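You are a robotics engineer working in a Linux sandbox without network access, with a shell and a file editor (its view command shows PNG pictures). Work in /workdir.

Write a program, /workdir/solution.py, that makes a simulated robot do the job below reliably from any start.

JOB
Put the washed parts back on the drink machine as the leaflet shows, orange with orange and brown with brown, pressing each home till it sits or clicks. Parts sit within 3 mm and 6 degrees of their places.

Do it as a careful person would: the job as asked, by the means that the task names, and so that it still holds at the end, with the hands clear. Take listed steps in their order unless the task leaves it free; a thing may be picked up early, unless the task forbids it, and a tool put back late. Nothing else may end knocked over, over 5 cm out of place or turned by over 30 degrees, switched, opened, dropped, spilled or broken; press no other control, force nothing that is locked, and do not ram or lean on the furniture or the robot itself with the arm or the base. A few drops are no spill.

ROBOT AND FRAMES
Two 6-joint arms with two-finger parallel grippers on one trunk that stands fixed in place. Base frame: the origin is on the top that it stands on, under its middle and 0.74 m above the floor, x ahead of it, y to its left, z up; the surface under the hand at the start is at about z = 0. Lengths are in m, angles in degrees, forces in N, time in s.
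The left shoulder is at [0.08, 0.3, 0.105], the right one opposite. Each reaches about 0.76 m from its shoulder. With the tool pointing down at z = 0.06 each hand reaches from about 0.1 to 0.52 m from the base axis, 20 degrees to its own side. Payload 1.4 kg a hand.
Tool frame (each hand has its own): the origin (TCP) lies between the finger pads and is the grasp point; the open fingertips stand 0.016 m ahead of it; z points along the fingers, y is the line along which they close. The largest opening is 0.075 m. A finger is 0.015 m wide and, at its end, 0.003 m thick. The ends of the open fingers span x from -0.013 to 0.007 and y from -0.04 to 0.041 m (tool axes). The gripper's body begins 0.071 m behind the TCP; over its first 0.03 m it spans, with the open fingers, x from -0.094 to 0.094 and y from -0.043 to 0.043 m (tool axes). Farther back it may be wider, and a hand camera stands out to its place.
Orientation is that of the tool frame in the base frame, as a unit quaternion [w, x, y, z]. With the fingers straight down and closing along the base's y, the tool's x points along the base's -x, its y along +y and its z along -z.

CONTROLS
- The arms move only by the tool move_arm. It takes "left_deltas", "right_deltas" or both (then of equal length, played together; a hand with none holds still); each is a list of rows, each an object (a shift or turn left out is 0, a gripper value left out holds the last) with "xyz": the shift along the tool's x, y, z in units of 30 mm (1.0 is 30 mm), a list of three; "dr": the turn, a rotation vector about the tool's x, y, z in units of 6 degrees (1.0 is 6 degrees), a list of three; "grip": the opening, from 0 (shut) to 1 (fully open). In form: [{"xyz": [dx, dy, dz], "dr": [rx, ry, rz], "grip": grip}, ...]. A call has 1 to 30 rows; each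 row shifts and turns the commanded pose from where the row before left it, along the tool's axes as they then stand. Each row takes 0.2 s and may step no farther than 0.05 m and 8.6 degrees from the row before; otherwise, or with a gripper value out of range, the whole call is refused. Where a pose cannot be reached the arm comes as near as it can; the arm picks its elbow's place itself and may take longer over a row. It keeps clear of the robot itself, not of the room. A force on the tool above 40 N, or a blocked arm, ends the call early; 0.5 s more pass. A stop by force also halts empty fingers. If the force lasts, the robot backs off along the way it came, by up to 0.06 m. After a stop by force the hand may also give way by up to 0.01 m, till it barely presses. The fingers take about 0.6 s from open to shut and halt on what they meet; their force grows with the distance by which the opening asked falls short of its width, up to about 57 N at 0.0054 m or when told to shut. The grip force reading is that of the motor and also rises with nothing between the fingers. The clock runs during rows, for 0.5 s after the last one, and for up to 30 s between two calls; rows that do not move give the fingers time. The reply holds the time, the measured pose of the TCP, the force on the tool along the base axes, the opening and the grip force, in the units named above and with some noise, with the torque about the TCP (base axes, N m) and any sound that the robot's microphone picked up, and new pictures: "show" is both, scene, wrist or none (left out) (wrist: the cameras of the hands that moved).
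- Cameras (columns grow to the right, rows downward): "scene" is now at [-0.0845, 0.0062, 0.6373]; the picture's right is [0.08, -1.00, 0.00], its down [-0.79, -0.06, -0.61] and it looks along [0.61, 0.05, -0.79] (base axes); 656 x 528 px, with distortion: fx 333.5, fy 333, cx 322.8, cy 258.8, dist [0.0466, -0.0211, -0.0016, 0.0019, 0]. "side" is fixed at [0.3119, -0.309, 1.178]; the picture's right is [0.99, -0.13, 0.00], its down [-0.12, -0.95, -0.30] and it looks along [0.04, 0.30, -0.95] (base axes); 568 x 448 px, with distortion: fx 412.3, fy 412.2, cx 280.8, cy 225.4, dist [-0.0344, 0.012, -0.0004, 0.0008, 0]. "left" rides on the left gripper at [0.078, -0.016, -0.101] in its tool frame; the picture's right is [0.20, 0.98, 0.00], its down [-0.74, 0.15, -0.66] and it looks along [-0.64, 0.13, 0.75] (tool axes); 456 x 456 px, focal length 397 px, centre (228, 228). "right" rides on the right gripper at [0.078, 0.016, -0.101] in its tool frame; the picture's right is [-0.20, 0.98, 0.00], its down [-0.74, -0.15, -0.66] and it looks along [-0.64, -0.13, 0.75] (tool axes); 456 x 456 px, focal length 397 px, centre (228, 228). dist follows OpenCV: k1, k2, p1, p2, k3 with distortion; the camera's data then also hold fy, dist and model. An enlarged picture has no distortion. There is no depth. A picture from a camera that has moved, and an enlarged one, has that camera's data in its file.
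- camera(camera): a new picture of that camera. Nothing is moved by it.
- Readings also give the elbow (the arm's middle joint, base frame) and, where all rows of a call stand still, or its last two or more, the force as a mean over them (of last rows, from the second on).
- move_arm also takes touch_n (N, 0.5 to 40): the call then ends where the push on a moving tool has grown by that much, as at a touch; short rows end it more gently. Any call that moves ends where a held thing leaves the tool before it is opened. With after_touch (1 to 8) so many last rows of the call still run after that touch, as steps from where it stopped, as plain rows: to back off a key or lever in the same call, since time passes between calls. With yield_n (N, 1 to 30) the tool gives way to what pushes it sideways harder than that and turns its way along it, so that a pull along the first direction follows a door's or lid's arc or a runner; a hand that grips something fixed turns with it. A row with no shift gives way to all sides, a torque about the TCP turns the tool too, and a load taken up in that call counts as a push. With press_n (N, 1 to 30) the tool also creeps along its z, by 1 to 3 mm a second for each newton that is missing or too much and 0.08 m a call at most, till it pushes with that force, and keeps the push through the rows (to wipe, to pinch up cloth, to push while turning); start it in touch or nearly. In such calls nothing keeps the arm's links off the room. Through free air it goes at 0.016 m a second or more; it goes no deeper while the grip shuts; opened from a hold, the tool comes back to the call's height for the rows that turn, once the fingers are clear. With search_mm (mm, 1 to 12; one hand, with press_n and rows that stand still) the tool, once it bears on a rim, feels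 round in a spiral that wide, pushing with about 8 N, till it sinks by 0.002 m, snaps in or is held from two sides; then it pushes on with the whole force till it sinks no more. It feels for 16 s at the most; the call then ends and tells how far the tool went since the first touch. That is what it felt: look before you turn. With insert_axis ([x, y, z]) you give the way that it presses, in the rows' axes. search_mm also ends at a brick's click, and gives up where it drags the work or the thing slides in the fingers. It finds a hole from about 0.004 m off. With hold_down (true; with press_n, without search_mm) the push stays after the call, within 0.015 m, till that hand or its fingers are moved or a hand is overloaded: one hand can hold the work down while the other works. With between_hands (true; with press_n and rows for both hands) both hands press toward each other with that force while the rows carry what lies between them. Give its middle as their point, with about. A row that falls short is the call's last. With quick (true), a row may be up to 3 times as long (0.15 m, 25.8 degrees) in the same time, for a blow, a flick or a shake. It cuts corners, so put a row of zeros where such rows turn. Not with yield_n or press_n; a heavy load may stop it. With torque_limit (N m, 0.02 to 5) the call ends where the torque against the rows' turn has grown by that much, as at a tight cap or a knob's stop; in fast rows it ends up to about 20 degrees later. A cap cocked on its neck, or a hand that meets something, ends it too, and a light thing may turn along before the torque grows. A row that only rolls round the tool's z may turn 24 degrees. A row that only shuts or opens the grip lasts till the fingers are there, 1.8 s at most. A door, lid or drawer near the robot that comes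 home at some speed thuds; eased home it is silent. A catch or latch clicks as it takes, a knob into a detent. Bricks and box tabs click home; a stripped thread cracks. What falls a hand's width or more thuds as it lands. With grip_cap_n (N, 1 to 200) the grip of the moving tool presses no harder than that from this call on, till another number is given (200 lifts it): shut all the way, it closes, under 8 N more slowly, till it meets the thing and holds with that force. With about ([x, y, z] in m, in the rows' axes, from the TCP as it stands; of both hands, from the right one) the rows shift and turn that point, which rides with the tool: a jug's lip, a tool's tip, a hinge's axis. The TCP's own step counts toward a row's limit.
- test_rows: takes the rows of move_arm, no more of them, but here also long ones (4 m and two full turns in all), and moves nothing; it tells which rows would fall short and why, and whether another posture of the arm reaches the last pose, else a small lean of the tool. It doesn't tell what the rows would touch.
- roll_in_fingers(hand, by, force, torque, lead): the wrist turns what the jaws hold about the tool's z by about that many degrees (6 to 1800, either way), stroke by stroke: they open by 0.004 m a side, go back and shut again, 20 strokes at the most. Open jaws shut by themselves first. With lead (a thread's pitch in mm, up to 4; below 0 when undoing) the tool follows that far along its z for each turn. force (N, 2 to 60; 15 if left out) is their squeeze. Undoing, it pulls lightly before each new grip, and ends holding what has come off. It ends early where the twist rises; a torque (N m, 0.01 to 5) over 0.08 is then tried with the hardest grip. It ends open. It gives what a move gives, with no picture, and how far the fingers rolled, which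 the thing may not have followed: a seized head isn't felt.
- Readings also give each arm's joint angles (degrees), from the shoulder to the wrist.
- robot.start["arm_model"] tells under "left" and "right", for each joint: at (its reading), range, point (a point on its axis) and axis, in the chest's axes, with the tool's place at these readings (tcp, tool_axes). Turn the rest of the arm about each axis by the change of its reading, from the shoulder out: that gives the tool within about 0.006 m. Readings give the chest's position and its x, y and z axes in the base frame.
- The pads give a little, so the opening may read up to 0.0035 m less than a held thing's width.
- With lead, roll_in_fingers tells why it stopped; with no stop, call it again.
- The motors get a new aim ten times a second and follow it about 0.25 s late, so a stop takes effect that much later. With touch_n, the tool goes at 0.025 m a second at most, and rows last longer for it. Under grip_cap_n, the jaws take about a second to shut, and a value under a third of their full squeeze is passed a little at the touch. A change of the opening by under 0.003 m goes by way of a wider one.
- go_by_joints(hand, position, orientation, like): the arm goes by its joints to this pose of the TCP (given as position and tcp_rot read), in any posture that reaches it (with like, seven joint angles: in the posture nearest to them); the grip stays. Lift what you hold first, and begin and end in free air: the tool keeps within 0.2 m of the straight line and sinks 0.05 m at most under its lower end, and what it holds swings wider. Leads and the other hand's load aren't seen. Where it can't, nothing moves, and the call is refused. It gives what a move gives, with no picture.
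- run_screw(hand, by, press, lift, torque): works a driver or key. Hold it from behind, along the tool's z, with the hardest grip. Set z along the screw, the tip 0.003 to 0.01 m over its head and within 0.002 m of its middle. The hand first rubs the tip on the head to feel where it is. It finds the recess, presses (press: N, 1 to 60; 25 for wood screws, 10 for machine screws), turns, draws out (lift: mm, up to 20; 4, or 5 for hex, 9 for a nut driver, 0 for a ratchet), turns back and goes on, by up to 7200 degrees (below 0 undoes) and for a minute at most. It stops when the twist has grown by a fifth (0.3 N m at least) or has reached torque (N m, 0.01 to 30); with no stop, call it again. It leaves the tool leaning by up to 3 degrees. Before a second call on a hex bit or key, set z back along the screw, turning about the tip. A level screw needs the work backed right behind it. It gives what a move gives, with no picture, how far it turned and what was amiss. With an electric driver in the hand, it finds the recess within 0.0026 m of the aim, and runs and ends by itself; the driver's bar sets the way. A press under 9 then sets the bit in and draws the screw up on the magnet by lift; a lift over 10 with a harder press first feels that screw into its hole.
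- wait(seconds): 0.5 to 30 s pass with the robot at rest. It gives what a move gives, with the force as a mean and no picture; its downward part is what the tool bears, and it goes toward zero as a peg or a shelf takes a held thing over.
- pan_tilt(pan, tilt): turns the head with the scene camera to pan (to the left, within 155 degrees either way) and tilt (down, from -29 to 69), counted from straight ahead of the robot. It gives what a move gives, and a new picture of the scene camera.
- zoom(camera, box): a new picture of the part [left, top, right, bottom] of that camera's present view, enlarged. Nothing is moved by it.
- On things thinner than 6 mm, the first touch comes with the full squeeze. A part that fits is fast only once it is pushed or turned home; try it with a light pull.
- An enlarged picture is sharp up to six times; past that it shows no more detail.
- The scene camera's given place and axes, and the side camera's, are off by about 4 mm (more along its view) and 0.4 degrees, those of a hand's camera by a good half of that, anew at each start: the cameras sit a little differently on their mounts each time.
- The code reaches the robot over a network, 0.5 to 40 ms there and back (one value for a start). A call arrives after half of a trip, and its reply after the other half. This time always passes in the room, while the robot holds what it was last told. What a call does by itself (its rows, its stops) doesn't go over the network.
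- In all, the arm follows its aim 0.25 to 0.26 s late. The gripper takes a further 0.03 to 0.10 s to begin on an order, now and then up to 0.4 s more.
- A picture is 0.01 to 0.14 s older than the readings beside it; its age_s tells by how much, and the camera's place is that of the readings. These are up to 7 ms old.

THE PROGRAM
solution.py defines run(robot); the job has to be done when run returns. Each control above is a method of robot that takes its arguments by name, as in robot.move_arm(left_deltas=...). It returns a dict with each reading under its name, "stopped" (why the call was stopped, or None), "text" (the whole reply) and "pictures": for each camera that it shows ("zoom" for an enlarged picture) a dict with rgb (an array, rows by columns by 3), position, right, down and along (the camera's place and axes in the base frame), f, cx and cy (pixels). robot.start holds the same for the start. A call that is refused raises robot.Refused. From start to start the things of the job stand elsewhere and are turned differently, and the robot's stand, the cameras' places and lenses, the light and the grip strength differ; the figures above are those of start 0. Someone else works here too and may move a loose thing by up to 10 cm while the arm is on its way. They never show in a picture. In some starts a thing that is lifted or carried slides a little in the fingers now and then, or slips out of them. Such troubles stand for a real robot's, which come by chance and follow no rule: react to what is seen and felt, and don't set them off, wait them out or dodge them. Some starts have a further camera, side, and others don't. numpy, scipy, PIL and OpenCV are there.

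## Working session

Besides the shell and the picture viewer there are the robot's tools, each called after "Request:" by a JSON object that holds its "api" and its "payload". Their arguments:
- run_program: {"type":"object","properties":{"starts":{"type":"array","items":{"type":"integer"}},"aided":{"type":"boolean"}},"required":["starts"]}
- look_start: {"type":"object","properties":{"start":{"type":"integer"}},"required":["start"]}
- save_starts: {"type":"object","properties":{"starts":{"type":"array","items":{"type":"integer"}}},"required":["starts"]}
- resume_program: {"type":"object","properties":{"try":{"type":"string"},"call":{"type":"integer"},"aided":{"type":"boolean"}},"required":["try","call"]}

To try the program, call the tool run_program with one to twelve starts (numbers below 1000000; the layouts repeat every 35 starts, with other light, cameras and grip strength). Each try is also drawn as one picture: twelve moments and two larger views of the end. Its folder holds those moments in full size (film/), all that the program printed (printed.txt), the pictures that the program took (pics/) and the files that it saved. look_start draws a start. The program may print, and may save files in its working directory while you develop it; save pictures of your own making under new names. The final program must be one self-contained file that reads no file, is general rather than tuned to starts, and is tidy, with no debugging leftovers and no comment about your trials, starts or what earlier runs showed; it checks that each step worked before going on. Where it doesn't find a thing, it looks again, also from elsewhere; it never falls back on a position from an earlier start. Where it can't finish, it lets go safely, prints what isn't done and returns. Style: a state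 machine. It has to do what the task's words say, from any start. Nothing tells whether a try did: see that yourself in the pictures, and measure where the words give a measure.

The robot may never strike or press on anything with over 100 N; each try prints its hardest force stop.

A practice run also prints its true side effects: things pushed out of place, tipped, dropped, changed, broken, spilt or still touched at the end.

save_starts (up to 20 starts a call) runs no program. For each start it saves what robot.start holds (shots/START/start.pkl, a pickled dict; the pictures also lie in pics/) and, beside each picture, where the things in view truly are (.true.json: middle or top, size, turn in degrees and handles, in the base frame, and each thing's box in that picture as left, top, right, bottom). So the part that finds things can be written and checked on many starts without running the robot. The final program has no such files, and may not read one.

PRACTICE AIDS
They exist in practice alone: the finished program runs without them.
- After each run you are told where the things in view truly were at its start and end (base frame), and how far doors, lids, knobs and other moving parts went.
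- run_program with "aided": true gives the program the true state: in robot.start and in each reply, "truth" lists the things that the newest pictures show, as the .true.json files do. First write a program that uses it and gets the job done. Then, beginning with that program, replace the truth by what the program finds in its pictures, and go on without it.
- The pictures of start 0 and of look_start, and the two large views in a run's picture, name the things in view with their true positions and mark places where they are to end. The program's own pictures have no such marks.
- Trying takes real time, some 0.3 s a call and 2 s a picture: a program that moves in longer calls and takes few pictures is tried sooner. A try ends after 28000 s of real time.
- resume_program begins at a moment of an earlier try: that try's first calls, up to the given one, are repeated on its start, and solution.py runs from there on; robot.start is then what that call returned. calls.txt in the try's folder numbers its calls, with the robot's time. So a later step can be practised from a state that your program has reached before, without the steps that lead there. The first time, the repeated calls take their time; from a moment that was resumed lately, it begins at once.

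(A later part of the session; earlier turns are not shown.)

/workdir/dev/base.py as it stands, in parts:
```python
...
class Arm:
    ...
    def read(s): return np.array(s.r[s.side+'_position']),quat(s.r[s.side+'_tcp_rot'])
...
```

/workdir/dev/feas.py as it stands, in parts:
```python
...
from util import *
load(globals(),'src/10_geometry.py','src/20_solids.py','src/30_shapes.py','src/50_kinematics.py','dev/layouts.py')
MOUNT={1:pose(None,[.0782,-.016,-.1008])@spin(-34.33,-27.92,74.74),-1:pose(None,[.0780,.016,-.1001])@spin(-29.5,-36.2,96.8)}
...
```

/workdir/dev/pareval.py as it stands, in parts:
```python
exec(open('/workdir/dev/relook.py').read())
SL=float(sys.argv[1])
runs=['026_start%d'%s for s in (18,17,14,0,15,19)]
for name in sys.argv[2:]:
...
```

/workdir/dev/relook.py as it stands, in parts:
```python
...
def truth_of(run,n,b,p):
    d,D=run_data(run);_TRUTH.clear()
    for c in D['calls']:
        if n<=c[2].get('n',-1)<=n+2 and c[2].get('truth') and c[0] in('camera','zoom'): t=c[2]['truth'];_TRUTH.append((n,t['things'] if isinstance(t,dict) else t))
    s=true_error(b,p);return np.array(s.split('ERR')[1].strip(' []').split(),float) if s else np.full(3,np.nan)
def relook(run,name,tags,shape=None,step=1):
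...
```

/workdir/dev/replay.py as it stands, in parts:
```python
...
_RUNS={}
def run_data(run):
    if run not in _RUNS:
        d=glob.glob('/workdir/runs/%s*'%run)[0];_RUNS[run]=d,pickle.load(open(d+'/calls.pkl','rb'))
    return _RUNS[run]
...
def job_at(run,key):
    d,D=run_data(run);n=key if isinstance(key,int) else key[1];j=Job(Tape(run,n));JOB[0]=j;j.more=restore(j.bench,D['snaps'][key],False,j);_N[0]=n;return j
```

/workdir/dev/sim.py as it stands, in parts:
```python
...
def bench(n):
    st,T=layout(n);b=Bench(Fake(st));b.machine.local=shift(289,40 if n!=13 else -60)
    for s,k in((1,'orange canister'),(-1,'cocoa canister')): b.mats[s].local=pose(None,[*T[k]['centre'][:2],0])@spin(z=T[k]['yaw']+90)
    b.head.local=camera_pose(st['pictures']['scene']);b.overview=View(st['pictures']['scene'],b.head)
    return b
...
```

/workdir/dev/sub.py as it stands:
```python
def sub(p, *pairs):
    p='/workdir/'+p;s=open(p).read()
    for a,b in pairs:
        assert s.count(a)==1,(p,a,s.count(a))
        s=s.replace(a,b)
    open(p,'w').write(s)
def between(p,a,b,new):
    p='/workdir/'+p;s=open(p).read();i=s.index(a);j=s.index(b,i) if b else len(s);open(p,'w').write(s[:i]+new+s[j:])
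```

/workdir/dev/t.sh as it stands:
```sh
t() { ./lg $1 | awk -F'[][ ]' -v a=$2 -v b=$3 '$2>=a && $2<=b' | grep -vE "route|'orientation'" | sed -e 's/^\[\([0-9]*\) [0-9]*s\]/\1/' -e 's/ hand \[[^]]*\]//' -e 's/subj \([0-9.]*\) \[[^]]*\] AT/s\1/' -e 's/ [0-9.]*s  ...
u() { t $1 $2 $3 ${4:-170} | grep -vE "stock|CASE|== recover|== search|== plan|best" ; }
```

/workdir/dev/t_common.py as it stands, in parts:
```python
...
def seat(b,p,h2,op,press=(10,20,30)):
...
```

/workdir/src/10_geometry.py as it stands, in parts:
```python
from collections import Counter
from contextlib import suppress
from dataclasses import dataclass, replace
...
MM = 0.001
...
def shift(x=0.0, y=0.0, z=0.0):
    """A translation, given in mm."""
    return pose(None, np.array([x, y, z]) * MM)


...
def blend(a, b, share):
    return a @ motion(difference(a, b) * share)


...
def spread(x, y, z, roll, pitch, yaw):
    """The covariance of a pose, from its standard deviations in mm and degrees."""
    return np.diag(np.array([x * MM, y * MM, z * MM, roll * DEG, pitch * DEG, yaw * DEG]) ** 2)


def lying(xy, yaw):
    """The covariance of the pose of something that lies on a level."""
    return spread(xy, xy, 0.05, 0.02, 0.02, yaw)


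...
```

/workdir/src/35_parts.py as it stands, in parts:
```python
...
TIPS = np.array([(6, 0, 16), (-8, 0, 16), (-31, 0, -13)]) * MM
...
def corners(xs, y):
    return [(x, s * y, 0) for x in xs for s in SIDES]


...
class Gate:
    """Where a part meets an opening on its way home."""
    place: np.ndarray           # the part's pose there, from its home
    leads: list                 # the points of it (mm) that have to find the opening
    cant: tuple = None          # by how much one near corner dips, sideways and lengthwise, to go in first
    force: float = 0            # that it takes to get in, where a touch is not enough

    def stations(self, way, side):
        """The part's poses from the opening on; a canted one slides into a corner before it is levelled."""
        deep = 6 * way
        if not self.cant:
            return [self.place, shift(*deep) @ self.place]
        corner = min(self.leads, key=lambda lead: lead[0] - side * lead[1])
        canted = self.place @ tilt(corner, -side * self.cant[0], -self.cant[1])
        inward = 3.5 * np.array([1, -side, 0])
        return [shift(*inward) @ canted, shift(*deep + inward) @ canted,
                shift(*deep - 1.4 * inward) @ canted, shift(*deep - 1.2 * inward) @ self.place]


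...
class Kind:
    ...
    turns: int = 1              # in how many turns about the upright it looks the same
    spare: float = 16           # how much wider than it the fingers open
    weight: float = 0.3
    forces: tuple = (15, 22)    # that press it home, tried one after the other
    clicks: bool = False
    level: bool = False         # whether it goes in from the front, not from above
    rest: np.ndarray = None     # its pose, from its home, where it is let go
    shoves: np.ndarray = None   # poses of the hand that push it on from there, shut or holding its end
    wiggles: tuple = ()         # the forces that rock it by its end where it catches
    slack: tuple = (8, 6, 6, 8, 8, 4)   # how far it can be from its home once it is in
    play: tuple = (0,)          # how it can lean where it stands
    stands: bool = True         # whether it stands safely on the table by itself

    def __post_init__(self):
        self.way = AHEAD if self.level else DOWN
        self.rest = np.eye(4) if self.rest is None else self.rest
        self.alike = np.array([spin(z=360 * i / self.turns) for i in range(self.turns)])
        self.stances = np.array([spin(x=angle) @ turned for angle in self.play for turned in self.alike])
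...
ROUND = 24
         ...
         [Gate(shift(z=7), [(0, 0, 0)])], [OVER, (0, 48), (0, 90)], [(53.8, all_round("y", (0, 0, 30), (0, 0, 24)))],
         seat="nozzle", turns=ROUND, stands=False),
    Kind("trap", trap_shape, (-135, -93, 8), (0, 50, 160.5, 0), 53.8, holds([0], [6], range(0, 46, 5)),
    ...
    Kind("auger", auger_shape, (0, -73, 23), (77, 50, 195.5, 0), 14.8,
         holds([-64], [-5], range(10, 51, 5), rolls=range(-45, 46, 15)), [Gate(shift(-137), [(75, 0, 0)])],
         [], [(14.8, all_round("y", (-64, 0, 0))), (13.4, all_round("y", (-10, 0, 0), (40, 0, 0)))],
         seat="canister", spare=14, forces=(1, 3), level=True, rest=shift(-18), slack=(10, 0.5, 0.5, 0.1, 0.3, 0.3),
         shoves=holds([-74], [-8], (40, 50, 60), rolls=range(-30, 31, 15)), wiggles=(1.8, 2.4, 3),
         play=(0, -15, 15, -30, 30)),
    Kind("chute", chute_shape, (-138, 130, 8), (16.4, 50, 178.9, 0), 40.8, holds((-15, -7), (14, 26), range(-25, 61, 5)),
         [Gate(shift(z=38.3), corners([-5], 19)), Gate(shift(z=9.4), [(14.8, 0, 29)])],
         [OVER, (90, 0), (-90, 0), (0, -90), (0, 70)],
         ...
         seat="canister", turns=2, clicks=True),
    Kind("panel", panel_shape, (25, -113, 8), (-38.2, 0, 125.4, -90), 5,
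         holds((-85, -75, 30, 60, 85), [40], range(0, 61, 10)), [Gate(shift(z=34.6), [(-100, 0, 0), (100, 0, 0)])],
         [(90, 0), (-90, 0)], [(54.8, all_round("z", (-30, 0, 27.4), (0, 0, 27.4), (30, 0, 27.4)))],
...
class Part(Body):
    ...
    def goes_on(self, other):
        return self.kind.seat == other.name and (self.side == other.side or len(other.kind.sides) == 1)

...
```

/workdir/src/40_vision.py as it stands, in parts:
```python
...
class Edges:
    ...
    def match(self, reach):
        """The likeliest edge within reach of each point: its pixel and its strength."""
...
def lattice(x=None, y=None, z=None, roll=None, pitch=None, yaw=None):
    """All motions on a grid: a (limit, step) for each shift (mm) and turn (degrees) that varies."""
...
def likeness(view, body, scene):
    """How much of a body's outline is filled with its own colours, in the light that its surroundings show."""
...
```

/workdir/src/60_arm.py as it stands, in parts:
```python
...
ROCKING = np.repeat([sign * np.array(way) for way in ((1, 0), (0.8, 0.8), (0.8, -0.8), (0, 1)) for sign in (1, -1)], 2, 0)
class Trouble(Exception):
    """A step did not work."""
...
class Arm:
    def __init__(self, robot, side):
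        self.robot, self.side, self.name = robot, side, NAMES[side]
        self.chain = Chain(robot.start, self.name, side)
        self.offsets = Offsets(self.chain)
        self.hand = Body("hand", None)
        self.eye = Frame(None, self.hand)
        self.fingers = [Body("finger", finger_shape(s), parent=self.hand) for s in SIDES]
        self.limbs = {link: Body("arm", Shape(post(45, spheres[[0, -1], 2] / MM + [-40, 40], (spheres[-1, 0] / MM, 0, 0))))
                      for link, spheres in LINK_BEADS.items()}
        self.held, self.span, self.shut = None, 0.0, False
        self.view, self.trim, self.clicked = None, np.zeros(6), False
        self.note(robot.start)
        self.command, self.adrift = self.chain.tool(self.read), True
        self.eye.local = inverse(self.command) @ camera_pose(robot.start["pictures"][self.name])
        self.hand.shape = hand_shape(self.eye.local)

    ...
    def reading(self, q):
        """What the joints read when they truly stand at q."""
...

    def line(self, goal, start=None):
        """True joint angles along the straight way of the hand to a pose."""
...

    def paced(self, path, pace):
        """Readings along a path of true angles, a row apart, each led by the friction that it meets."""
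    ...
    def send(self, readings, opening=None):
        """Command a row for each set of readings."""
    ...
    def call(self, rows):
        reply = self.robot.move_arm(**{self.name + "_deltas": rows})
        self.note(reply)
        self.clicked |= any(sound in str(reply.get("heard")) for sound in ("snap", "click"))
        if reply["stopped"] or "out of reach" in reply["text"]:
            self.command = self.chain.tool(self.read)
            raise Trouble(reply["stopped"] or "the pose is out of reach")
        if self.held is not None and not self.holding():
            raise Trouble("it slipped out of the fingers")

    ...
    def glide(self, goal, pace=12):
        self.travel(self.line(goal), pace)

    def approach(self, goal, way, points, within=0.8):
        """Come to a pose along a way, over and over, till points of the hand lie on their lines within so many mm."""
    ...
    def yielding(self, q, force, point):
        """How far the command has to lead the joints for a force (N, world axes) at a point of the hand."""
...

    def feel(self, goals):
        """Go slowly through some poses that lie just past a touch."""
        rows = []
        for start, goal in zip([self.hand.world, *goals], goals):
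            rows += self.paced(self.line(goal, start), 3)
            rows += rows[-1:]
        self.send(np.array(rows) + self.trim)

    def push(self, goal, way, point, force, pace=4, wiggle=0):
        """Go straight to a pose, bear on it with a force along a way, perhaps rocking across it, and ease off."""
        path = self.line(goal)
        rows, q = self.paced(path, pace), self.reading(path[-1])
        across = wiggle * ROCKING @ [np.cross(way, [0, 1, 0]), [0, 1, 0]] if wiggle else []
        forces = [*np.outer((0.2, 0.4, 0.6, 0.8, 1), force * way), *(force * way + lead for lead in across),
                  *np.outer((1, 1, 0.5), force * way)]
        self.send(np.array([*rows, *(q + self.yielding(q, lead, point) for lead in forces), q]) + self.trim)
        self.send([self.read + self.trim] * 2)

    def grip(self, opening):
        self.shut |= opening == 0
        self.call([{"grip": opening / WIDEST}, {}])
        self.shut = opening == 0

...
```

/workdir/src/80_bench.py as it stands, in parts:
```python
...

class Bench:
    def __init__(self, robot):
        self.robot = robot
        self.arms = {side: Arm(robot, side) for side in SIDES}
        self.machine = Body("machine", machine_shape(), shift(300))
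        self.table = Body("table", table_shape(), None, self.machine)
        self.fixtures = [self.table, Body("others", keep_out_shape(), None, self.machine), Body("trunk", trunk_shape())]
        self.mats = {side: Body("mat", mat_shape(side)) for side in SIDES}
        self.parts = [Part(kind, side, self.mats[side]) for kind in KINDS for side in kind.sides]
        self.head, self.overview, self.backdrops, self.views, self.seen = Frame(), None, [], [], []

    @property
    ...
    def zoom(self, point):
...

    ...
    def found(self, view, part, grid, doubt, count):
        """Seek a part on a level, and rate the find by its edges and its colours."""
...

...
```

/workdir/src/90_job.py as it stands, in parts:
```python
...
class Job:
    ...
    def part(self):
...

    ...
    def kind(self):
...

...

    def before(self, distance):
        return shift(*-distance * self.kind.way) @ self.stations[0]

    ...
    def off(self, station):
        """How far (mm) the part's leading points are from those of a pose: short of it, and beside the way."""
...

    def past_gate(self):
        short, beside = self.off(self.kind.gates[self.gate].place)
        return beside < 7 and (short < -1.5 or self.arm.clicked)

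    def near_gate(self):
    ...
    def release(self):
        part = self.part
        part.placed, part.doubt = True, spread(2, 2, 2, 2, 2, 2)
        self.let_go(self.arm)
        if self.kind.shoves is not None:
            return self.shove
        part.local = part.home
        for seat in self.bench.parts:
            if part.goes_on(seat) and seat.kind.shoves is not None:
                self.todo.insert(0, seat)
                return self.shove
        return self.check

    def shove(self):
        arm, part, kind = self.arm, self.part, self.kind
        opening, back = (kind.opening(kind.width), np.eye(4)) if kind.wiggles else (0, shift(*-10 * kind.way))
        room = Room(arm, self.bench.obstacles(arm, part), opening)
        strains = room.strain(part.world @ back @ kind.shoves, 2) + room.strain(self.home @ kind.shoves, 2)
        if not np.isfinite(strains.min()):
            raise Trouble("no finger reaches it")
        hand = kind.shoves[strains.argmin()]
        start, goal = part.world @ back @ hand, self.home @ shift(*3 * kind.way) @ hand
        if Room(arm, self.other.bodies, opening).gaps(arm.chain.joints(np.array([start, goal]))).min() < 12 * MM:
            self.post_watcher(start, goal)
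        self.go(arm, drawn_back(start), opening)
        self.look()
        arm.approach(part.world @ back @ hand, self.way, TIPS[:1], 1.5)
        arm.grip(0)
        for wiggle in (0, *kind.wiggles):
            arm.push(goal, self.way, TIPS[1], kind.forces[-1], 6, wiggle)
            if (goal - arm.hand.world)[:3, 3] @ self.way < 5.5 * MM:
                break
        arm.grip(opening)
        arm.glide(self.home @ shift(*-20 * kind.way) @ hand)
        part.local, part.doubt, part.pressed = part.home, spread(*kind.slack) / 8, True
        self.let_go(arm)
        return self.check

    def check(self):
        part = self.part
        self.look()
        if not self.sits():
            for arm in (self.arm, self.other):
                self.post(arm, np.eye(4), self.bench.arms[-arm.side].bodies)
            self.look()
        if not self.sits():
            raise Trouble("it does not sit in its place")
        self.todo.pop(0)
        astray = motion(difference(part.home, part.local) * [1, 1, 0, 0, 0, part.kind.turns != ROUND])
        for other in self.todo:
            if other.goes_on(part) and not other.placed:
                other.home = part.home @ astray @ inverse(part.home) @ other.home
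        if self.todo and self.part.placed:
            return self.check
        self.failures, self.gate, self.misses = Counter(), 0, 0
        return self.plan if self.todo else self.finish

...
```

```bash
cd /workdir; python3 - <<'E'
exec(open('dev/sub.py').read())
sub('src/80_bench.py',("----\n\n\nclass Bench:","----\n\nclass Bench:"))
sub('src/35_parts.py',
("""    force: float = 0            # that it takes to get in, where a touch is not enough
""","""    force: float = 0            # that it takes to get in, where a touch is not enough
    depth: float = 6            # how far (mm) it is taken in before the next look
"""),
("deep = 6 * way","deep = self.depth * way"),
("""    wiggles: tuple = ()         # the forces that rock it by its end where it catches
""","""    nudges: tuple = ()          # how far its end is moved sideways and up to clear a sill, try by try
"""),
("[Gate(shift(-137), [(75, 0, 0)])],","[Gate(shift(-137), [(75, 0, 0)], depth=9)],"),
("""rolls=range(-30, 31, 15)), wiggles=(1.8, 2.4, 3),
         play=(0, -15, 15, -30, 30)),""","""rolls=range(-30, 31, 15)), play=(0, -15, 15, -30, 30),
         nudges=((0, 1.3), (0, 2), (-0.9, 1.4), (0.9, 1.4), (0, 0.6), (-1.6, 2), (1.6, 2), (0, 2.8))),"""),
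("Gate(shift(z=38.3), corners([-5], 19))","Gate(shift(-1.2, 0, 38.3), corners([-5], 19))"),
("(-38.2, 0, 125.4, -90), 5,","(-37.6, 0, 125.4, -90), 5,"),
("[(-100, 0, 0), (100, 0, 0)])],","corners([-100, 100], 0), depth=8.7)],"),
("""         seat="nozzle", turns=ROUND, stands=False),""","""         seat="nozzle", turns=ROUND, forces=(22, 28), stands=False),"""))
sub('src/60_arm.py',
("self.view, self.trim, self.clicked = None, np.zeros(6), False","self.view, self.trim = None, np.zeros(6)\n        self.clicked = self.popped = False      # whether a latch was heard to take, or to let go"),
("""        self.clicked |= any(sound in str(reply.get("heard")) for sound in ("snap", "click"))
""","""        for sound in re.findall("snap|click|pop", str(reply.get("heard"))):
            self.clicked, self.popped = sound != "pop", sound == "pop"
"""))
between('src/60_arm.py','    def push(','    def grip(','''    def short_of(self, goal, way):
        return (goal - self.hand.world)[:3, 3] @ way / MM

    def push(self, goal, way, point, force, pace=4, wiggle=0):
        """Go straight to a pose, bear on it with a force along a way, perhaps rocking across it, and ease off."""
        start, length = self.hand.world, self.short_of(goal, way)
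        for stage in (blend(start, goal, gone / length) for gone in np.arange(14, length - 20, 28)):
            self.feel([stage], pace)
            if self.short_of(stage, way) > 8:
                raise Trouble("it has caught on something")
        path = self.line(goal)
        rows, q = self.paced(path, pace), self.reading(path[-1])
        across = wiggle * ROCKING @ [np.cross(way, [0, 1, 0]), [0, 1, 0]] if wiggle else []
        forces = [*np.outer((0.2, 0.4, 0.6, 0.8, 1), force * way), *(force * way + lead for lead in across),
                  *np.outer((force, force, force / 2, min(force / 4, 4)), way)]
        self.send(np.array([*rows, *(q + self.yielding(q, lead, point) for lead in forces)]) + self.trim)
        self.send([self.read] * 2)

    def coax(self, goal, way, nudges):
        """Slide what the fingers hold on to the depth of a pose, moving it a little aside wherever it catches."""
        end = shift(*self.short_of(goal, way) * way) @ self.hand.world
        for y, z in nudges:
            self.approach(shift(*[0, y, z] - 14 * way) @ end, way, TIPS[:1], 0.5)
            for depth, lag in ((-6, 2.5), (0, 5.5)):
                stage = shift(*[0, y, z] + depth * way) @ end
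                self.feel([stage])
                if self.short_of(stage, way) > lag:
                    break
            else:
                return

''')
sub('src/60_arm.py',("def feel(self, goals):","def feel(self, goals, pace=3):"),("self.paced(self.line(goal, start), 3)","self.paced(self.line(goal, start), pace)"))
sub('src/10_geometry.py',("from collections import Counter\n","import re\nfrom collections import Counter\n"))
sub('src/90_job.py',
("""        short, beside = self.off(self.kind.gates[self.gate].place)
        return beside < 7 and (short < -1.5 or self.arm.clicked)
""","""        gate = self.kind.gates[self.gate]
        short, beside = self.off(gate.place)
        return beside < 7 and (short < 4.5 - gate.depth or self.arm.clicked)
"""),
("if kind.wiggles else","if kind.nudges else"),
("""        for wiggle in (0, *kind.wiggles):
            arm.push(goal, self.way, TIPS[1], kind.forces[-1], 6, wiggle)
            if (goal - arm.hand.world)[:3, 3] @ self.way < 5.5 * MM:
                break
        arm.grip(opening)
        arm.glide(self.home @ shift(*-20 * kind.way) @ hand)
        part.local, part.doubt, part.pressed = part.home, spread(*kind.slack) / 8, True
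""","""        if not kind.nudges:
            arm.push(goal, self.way, TIPS[1], kind.forces[-1], 6)
        elif arm.width > kind.width / 2:
            arm.coax(goal, self.way, kind.nudges)
        else:
            part.placed = False
            raise Trouble("the fingers did not close on it")
        arm.grip(opening)
        arm.glide(self.home @ shift(*-20 * kind.way) @ hand)
        part.local, part.doubt, part.pressed = part.home, spread(*kind.slack) / 8, True
"""),
("""        if self.todo and self.part.placed:
            return self.check
""","""        if self.arm.popped:
            self.arm.popped = False
            self.todo.insert(0, self.seat(part) if part.kind.nudges else part)
            self.part.pressed = False
        if self.todo and self.part.placed:
            return self.check
"""),
("""        for seat in self.bench.parts:
            if part.goes_on(seat) and seat.kind.shoves is not None:
                self.todo.insert(0, seat)
                return self.shove
        return self.check
""","""        if part.kind.seat and self.seat(part).kind.shoves is not None:
            self.todo.insert(0, self.seat(part))
            return self.shove
        return self.check
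"""),
("""    def before(self, distance):
""","""    def seat(self, part):
        return next(other for other in self.bench.parts if part.goes_on(other))

    def before(self, distance):
"""))
E
cat > /tmp/t1.py <<'E'
exec(open('/workdir/dev/relook.py').read())
for s in sys.argv[1:]:
    run='026_start'+s;_RUNS.clear();D=run_data(run)[1];seen=set()
    for k in D['snaps']:
        if isinstance(k,tuple) and k[0]=='search':
            j=job_at(run,k);b=j.bench;p=b.parts[j.more['subject']];before=p.local;key=(p.title,tuple((p.middle*200).round()))
            if key in seen: continue
            seen.add(key);view=b.zoom(p.middle);e0=truth_of(run,k[1],b,p);out=[]
            for reach,count in ((6,1),(114,8)):
                grid=lattice((reach,3),(reach,3),yaw=None if p.kind.turns==ROUND else (24,6))
                r=b.found(view,p,grid,lying(200,30),count);out.append('%.2f L%.2f e%3.0f'%(r,likeness(view,p,b.scene),np.linalg.norm(truth_of(run,k[1],b,p))));p.local=before
            print(s,k[1],p.title.replace('left ','L').replace('right ','R')[:5],'*' if j.todo and p is j.part else ' ','e%3.0f |'%np.linalg.norm(e0),*out,flush=True)
E
(timeout 560 python3 /tmp/t1.py 0 13 14 15 > /tmp/a1.txt 2>&1 &); timeout 560 python3 /tmp/t1.py 16 17 18 19 > /tmp/a2.txt 2>&1; sleep 20; cat /tmp/a1.txt /tmp/a2.txt | sort -k3,3 -s | awk '{printf "%-62s", $0} NR%3==0{print ""}'
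```

```text
15 241 Lauge   e  0 | 0.62 L0.88 e  1 0.62 L0.88 e  1         15 741 Lauge * e635 | 0.44 L0.68 e637 0.40 L0.42 e651         17 37 Lauge   e  0 | 0.49 L0.60 e  3 0.47 L0.54 e 15          
17 534 Lauge * e198 | 0.00 L0.08 e192 0.20 L0.00 e300         18 635 Lauge * e157 | 0.00 L0.07 e153 0.21 L0.00 e175         18 660 Lauge * e  7 | 0.48 L0.54 e  5 0.30 L0.11 e 93         
18 736 Lauge * e194 | 0.00 L0.00 e201 0.29 L0.14 e145         13 37 Lcani   e  0 | 0.76 L0.85 e  0 0.76 L0.85 e  0          15 240 Lcani   e 39 | 0.00 L0.72 e 39 0.80 L0.84 e  0         
16 37 Lcani   e  0 | 0.78 L0.80 e  0 0.78 L0.80 e  0          17 449 Lcani * e  1 | 0.77 L0.80 e  1 0.77 L0.80 e  1         18 37 Lcani   e  0 | 0.77 L0.79 e  0 0.77 L0.79 e  0          
0 992 Lchut * e  3 | 0.60 L0.54 e  2 0.60 L0.54 e  2          13 879 Lchut   e  1 | 0.82 L0.57 e  1 0.82 L0.57 e  1         13 1118 Lchut * e 10 | 0.38 L0.82 e  5 0.42 L0.80 e  8        
14 723 Lchut * e  2 | 0.67 L0.54 e  2 0.72 L0.53 e  2         16 744 Lchut * e  4 | 0.50 L0.47 e  1 0.50 L0.47 e  1         15 239 Lfunn   e  1 | 0.86 L1.00 e  1 0.86 L1.00 e  1         
17 260 Lfunn * e 35 | 0.00 L0.85 e 39 0.20 L0.24 e 70         0 991 Llid   e  2 | 0.56 L0.96 e  2 0.56 L0.96 e  2           13 1474 Llid * e 30 | 0.00 L0.58 e 26 0.49 L0.91 e 12         
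14 760 Llid   e  2 | 0.55 L0.93 e  2 0.55 L0.93 e  2          14 802 Llid   e  3 | 0.55 L0.94 e  3 0.55 L0.94 e  3          15 248 Llid   e  1 | 0.55 L0.91 e  1 0.55 L0.91 e  1          
16 741 Llid   e  1 | 0.58 L0.91 e  2 0.58 L0.91 e  2          17 448 Llid   e  1 | 0.55 L0.90 e  1 0.55 L0.90 e  1          18 761 Llid   e  1 | 0.56 L0.89 e  1 0.56 L0.89 e  1          
19 1092 Llid * e  3 | 0.56 L0.81 e  1 0.56 L0.81 e  1         0 188 Lnozz * e175 | 0.00 L0.00 e172 0.12 L0.00 e112          0 208 Lnozz * e  1 | 0.37 L0.68 e  3 0.37 L0.68 e  3          
13 173 Lnozz * e194 | 0.00 L0.00 e190 0.11 L0.00 e131         13 309 Lnozz * e 18 | 0.00 L0.24 e 26 0.11 L0.00 e130         15 211 Lnozz * e123 | 0.00 L0.00 e123 0.10 L0.00 e 36         
15 249 Lnozz * e 12 | 0.54 L0.70 e  2 0.54 L0.70 e  2         19 242 Lnozz * e153 | 0.00 L0.00 e149 0.00 L0.00 e 76         19 288 Lnozz * e  4 | 0.52 L0.45 e  0 0.52 L0.45 e  0         
17 259 Ltrap   e 11 | 0.55 L0.80 e  1 0.50 L0.80 e  1         18 347 Ltrap * e  3 | 0.50 L0.81 e  1 0.50 L0.81 e  1         19 602 Ltrap * e  7 | 0.60 L0.82 e  1 0.60 L0.82 e  1         
0 359 Rauge   e  1 | 0.69 L0.82 e  1 0.69 L0.82 e  1          13 219 Rauge   e  1 | 0.51 L0.37 e  1 0.32 L0.16 e 58         13 854 Rauge * e 55 | 0.33 L0.40 e 55 0.19 L0.00 e 88         
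16 374 Rauge   e  1 | 0.67 L0.80 e  1 0.67 L0.80 e  1         16 440 Rauge   e 12 | 0.50 L0.76 e 12 0.67 L0.55 e 43         17 616 Rauge * e329 | 0.00 L0.06 e326 0.29 L0.11 e307         
17 642 Rauge * e  3 | 0.53 L0.50 e  4 0.53 L0.50 e  4         0 343 Rcani   e  1 | 0.75 L0.76 e  1 0.75 L0.76 e  1          0 736 Rcani * e165 | 0.00 L0.89 e169 0.00 L0.54 e 92          
0 761 Rcani * e 69 | 0.41 L0.57 e 69 0.43 L0.52 e113          13 218 Rcani   e  1 | 0.79 L0.79 e  1 0.79 L0.79 e  1         13 762 Rcani * e  1 | 0.82 L0.81 e  1 0.82 L0.81 e  1         
14 199 Rcani   e  1 | 0.72 L0.75 e  2 0.72 L0.75 e  2         15 330 Rcani   e  1 | 0.73 L0.71 e  1 0.73 L0.71 e  1         16 275 Rcani   e  1 | 0.69 L0.79 e  1 0.69 L0.79 e  1         
13 525 Rchut   e  1 | 0.57 L0.87 e  1 0.00 L0.01 e 93         13 1406 Rchut * e  2 | 0.58 L0.80 e  1 0.00 L0.09 e 89        14 875 Rchut * e  2 | 0.85 L0.75 e  2 0.85 L0.75 e  2         
16 276 Rchut   e  2 | 0.81 L0.81 e  2 0.81 L0.81 e  2         16 742 Rchut   e 23 | 0.00 L0.52 e 28 0.79 L0.82 e  2         16 836 Rchut * e 23 | 0.00 L0.39 e 17 0.46 L0.74 e  2         
17 841 Rchut * e 62 | 0.00 L0.01 e 58 0.75 L0.59 e  2         0 344 Rfunn * e  1 | 0.86 L0.98 e  1 0.86 L0.98 e  1          0 361 Rfunn * e 13 | 0.71 L0.97 e 13 0.71 L0.97 e 13          
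13 217 Rfunn   e  1 | 0.87 L0.98 e  1 0.87 L0.98 e  1         13 272 Rfunn   e 13 | 0.69 L0.96 e 13 0.69 L0.96 e 13         13 570 Rfunn * e594 | 0.35 L0.42 e595 0.35 L0.42 e595         
14 198 Rfunn   e  1 | 0.84 L0.99 e  1 0.84 L0.99 e  1         16 274 Rfunn   e  2 | 0.85 L0.99 e  2 0.85 L0.99 e  2         16 376 Rfunn * e 13 | 0.73 L0.98 e 12 0.73 L0.98 e 12         
17 320 Rfunn * e 38 | 0.00 L0.85 e 38 0.23 L0.37 e 71         19 450 Rfunn * e152 | 0.00 L0.88 e153 0.20 L0.25 e 63         19 473 Rfunn * e480 | 0.24 L0.39 e484 0.24 L0.39 e484         
13 226 Rlid   e744 | 0.64 L0.98 e744 0.64 L0.98 e744          13 1176 Rlid   e741 | 0.61 L0.92 e742 0.61 L0.92 e742         13 1308 Rlid   e742 | 0.61 L0.92 e741 0.61 L0.92 e741         
13 1580 Rlid * e457 | 0.37 L0.37 e457 0.37 L0.37 e457         14 874 Rlid   e727 | 0.61 L0.95 e728 0.61 L0.95 e728          15 331 Rlid   e752 | 0.60 L0.97 e753 0.60 L0.97 e753          
16 743 Rlid   e743 | 0.00 L0.80 e756 0.60 L0.96 e754          13 216 Rnozz   e  1 | 0.77 L0.59 e  1 0.77 L0.59 e  1         14 200 Rnozz * e  0 | 0.80 L0.61 e  1 0.80 L0.61 e  1         
15 323 Rnozz   e  1 | 0.00 L0.00 e  1 0.14 L0.00 e 80         16 243 Rnozz * e106 | 0.00 L0.00 e 96 0.25 L0.43 e 24         16 277 Rnozz * e 46 | 0.00 L0.00 e 44 0.00 L0.38 e  6         
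19 343 Rnozz * e288 | 0.00 L0.00 e287 0.00 L0.00 e219         0 458 Rtrap * e  5 | 0.68 L0.80 e  1 0.68 L0.80 e  1          16 535 Rtrap * e 21 | 0.00 L0.38 e 15 0.67 L0.75 e  2         
17 319 Rtrap   e 12 | 0.62 L0.80 e  2 0.53 L0.80 e  2         18 408 Rtrap * e  5 | 0.56 L0.79 e  1 0.56 L0.79 e  1         15 94 grill * e 41 | 0.28 L1.00 e 33 0.00 L0.88 e142          
15 115 grill * e  5 | 0.55 L1.00 e  2 0.50 L1.00 e  9         19 115 grill * e123 | 0.00 L0.20 e120 0.00 L0.55 e 64         19 136 grill * e 64 | 0.48 L0.62 e 64 0.65 L1.00 e 17         
13 38 pan * e  3 | 0.68 L1.00 e  1 0.68 L1.00 e  1            13 79 pan * e422 | 0.51 L1.00 e422 0.51 L1.00 e422            16 38 pan * e  1 | 0.65 L1.00 e  1 0.65 L1.00 e  1            
17 38 pan * e  3 | 0.67 L1.00 e  1 0.67 L1.00 e  1            18 38 pan * e  2 | 0.60 L1.00 e  1 0.60 L1.00 e  1            0 360 panel   e  1 | 0.78 L0.92 e  1 0.78 L0.92 e  1          
0 1097 panel * e 17 | 0.26 L0.84 e 19 0.26 L0.84 e 19         13 227 panel   e  1 | 0.83 L0.89 e  1 0.83 L0.89 e  1         13 1862 panel * e142 | 0.00 L0.92 e136 0.29 L0.87 e126        
15 822 panel   e  1 | 0.83 L0.93 e  1 0.83 L0.93 e  1         16 375 panel   e  1 | 0.86 L0.94 e  1 0.86 L0.94 e  1         16 835 panel   e 14 | 0.28 L0.98 e 35 0.83 L0.97 e  2         
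16 1358 panel * e197 | 0.66 L0.73 e196 0.70 L0.74 e193        16 1374 panel * e193 | 0.67 L0.77 e189 0.71 L0.79 e196        17 1022 panel * e220 | 0.26 L0.58 e216 0.50 L0.62 e187        
17 1038 panel * e187 | 0.51 L0.63 e187 0.51 L0.63 e187        
```

```bash
cd /workdir; cat > /tmp/t2.py <<'E'
import re,cv2,numpy as np,glob
cases=[(0,164),(13,148),(15,187),(19,427),(0,712),(13,837),(15,802),(16,797),(13,1531),(16,1335),(13,0),(19,76)]
tiles=[]
for s,n0 in cases:
    L=open('/workdir/runs/026_start%d/log.txt'%s).read().split('\n')
    idx=[i for i,l in enumerate(L) if (m:=re.match(r'\[(\d+) ',l)) and int(m[1])>=n0]
    end=next((i for i in idx if 'SKIPPED' in L[i]),len(L))
    drops=[i for i in idx if i<end and 'slipped' in L[i] and 'put_back' not in L[i]]
    c=next(L[i] for i in idx if i>drops[-1] and 'CASE' in L[i]);n=int(c.split()[3]);print(s,c[c.index('CASE'):][:120])
    a=cv2.imread('/workdir/runs/026_start%d/p%03dscene.png'%(s,n));z=cv2.imread('/workdir/runs/026_start%d/p%03dzoom.png'%(s,n+1))
    a=cv2.resize(a[100:480],(480,278));z=np.zeros((278,160,3),np.uint8) if z is None else cv2.resize(z[:,176:480],(160,278))
    t=np.hstack([a,z]);cv2.putText(t,'%d:%d %s'%(s,n,' '.join(c.split()[4:6])[:12]),(4,18),0,.6,(0,255,255),2);tiles.append(t)
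cv2.imwrite('/tmp/m1.jpg',np.vstack([np.hstack(tiles[i:i+3]) for i in range(0,12,3)]))
E
python3 /tmp/t2.py
```

```text
0 CASE 186 left nozzle [([0.297, 0.206, 0.019], -176.0, 70)]Traceback (most recent call last):
  File "/tmp/t2.py", line 9, in <module>
    c=next(L[i] for i in idx if i>drops[-1] and 'CASE' in L[i]);n=int(c.split()[3]);print(s,c[c.index('CASE'):][:120])
  File "/tmp/t2.py", line 9, in <genexpr>
    c=next(L[i] for i in idx if i>drops[-1] and 'CASE' in L[i]);n=int(c.split()[3]);print(s,c[c.index('CASE'):][:120])
                                  ~~~~~^^^^
IndexError: list index out of range
```

```bash
cd /workdir; sed -i "s/if i<end and 'slipped' in L\[i\] and 'put_back' not in L\[i\]/if i<end and 'TROUBLE' in L[i] and ('slipped' in L[i] or 'left the tool' in L[i]) and 'put_back' not in L[i]/; s/if 'SKIPPED' in L\[i\]/if 'SKIPPED' in L[i] and int(re.match(r'.(\\\\d+)',L[i])[1])>n0/" /tmp/t2.py; python3 /tmp/t2.py
```

```text
0 CASE 186 left nozzle [([0.297, 0.206, 0.019], -176.0, 70)]
13 CASE 171 left nozzle [([0.304, 0.066, 0.022], 41.0, 106)]
15 CASE 209 left nozzle [([0.306, 0.276, 0.019], 113.0, 69)]
19 CASE 448 right funnel [([0.247, -0.083, 0.026], 162.0, 91)]
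0 CASE 733 right canister [([0.494, -0.1, 0.079], -29.0, 47)]
13 CASE 959 right auger [([0.373, -0.408, 0.016], 94.0, 126)]
15 CASE 819 right auger [([0.388, -0.174, 0.023], -89.0, 0)]
16 CASE 833 right chute [([0.078, 0.068, 0.021], -128.0, 90)]
13 CASE 1552 right lid [([0.389, -0.01, 0.258], -90.0, 0)]
16 CASE 1356 panel [([0.314, -0.283, 0.015], 86.0, 100)]
13 CASE 59 pan [([0.152, -0.044, 0.009], -93.0, 0)]
19 CASE 113 grille [([0.201, 0.055, 0.03], -55.0, 13)]
```

View /tmp/m1.jpg

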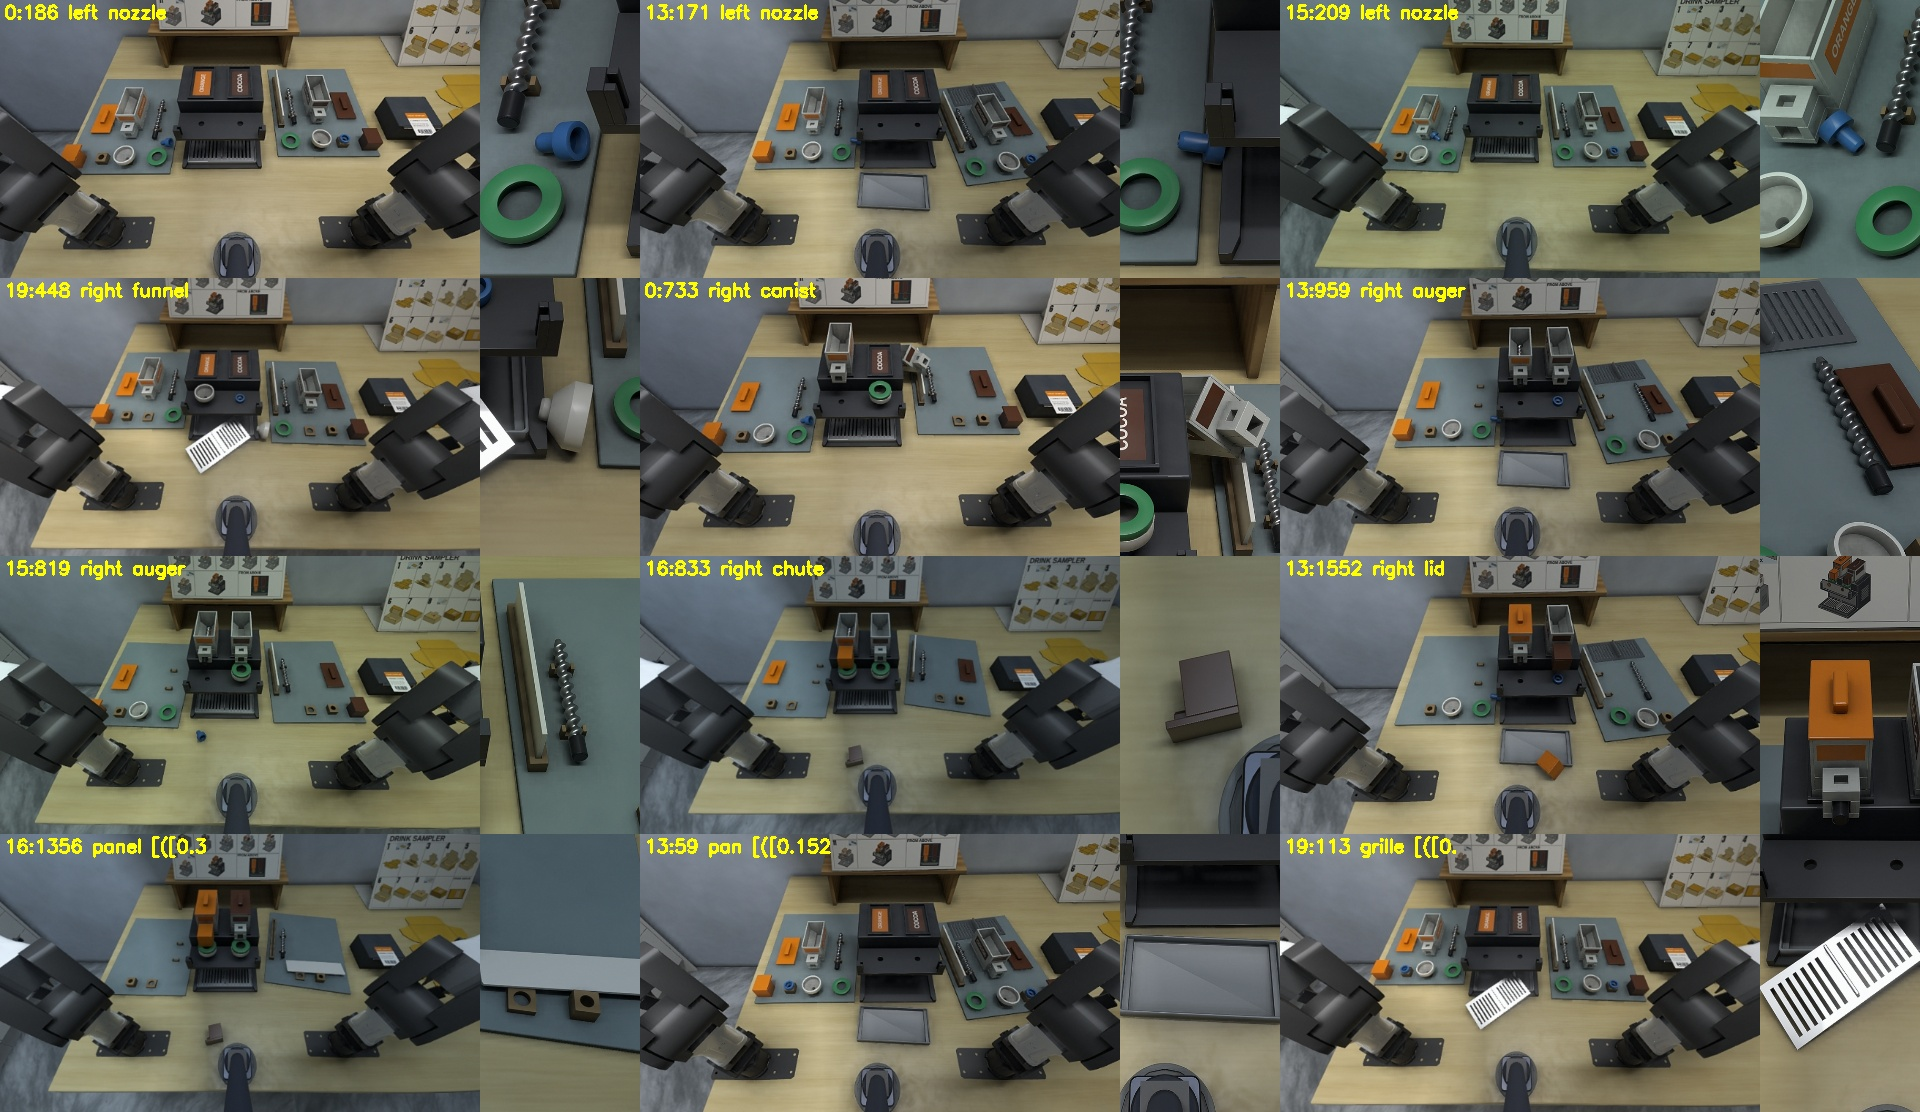

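```bash
cd /workdir; . dev/t.sh; t 026_start13 38 100 230 | grep -v "^[0-9]*  *$" | head -50
```

```text
38 best 0.68 like 1.00 [537 192 17] up [0 0 1]
38 search pan True 0.53 [0 2.9 0 0 0 0.1] NOW [537 192 17] up [0 0 1] T [261 251 0] -90,0 ERR [0.3 -0.1 -0.4]
38 == plan pan
38 == pick pan grasp left 3.8 [-46 -55 22 116 116 -21] 2.4 False False
40 l 0.59 subj 0.51 [-1.5 -2 0.5 0 0.5 0.2] T [261 251 0] -90,0 ERR [-1.1 -2.1 0.1] 
43 shifted pan True 0.48 [2.1 2.2 1.2 -0.1 -0.5 0.8] NOW [538 192 18] up [0 0 1] T [262 251 0] -90,0 ERR [0 0 0.9]
43 l 0.62 subj 0.53 [1.9 1.8 0.8 -0.2 -0.3 0.3] T [262 251 0] -90,0 ERR [-0.3 -0.3 0.9] 
43 == lift pan
45 l 0.6 subj 0.65 [0.1 -0.4 -0.9 -0.4 0.3 -0.3] T [259 252 28] -90,1 ERR [-1.3 -0.6 0.8] 
45 == carry pan
47 r 0.77
48  l 29 t 87.7 F [0.4, -0.8, 0.6] w 0.0/39 stopped in row 29 (left hand): the held thing left the tool; the commanded pose is now the measured one
48 TROUBLE (stopped in row 29 (left hand): the held thing left the tool; the commanded pose is now the measured one) [carry, go, travel, send, call, call]
49 == recover pan
51 == search pan
58 stock [array([0.5, 0.7, 0.2]), array([-0.1, 0 , 0 ])] [0.83, 0.74, 0.76] machine:0.83/1212 mat:0.77/761 pan:0.01/270 grille:0.56/425 Lfunnel:0.92/102 Ltrap:0.64/109 Rtrap:0.69/108 Lcan
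60 CASE 59 pan [([0.152, -0.044, 0.009], -93.0, 0)]
61 best 0.00 like 0.86 [531 195 17] up [-0.01 0 1 ]
61 search pan False 0.01 [0 0 0 0 0 0] NOW [536 189 17] up [-0.01 0 1 ] T [-126 16 -8] -93,0 ERR [385.9 232.9 8.1]
67 best 0.60 like 1.00 [532 163 6] up [-0.02 -0.01 -1 ]
67 search_all pan True 0.01 [-15.9 -29.9 17.9 0.4 178.2 -0.5] NOW [520 160 18] up [-0.02 -0.01 -1 ] T [-126 16 -8] -93,0 ERR [370.2 202.9 8.8] [[369.0, 371.0], [646.0, 4
67 == plan pan
67 TROUBLE (no grip reaches it) [plan, grasp]
68 == recover pan
70 == search pan
76 stock [array([-0., -0., 0]), array([-0., 0., 0])] [0.83, 0.74, 0.77] machine:0.83/1211 mat:0.77/760 pan:0.30/174 grille:0.55/423 Lfunnel:0.93/102 Ltrap:0.63/109 Rtrap:0.70/108 Lcaniste
78 CASE 77 pan [([0.152, -0.044, 0.009], -93.0, 0)]
79 best 0.51 like 1.00 [519 161 18] up [-0.02 -0.01 -1 ]
79 search pan True 0.29 [1.2 1.8 0 0 0 0 ] NOW [519 161 18] up [-0.02 -0.01 -1 ] T [-126 16 -8] -93,0 ERR [369 204.7 8.8]
79 == plan pan
79 TROUBLE (no grip reaches it) [plan, grasp]
80 == recover pan
82 == search pan
88 stock [array([0., 0., 0]), array([-0., 0., 0])] [0.82, 0.74, 0.77] machine:0.83/1209 mat:0.78/754 pan:0.45/178 grille:0.56/423 Lfunnel:0.93/102 Ltrap:0.62/108 Rtrap:0.69/108 Lcanister:
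90 CASE 89 pan [([0.152, -0.044, 0.009], -93.0, 0)]
96 best 0.60 like 1.00 [532 163 6] up [-0.02 -0.01 -1 ]
96 search_all pan True 0.43 [-1.2 -1.8 0 0 0 0 ] NOW [520 160 18] up [-0.02 -0.01 -1 ] T [-126 16 -8] -93,0 ERR [370.2 202.9 8.8] [[369.0, 371.0], [645.0, 407.0], [643.0
96 == plan pan
96 TROUBLE (no grip reaches it) [plan, grasp]
97 == recover pan
99 == search pan
```

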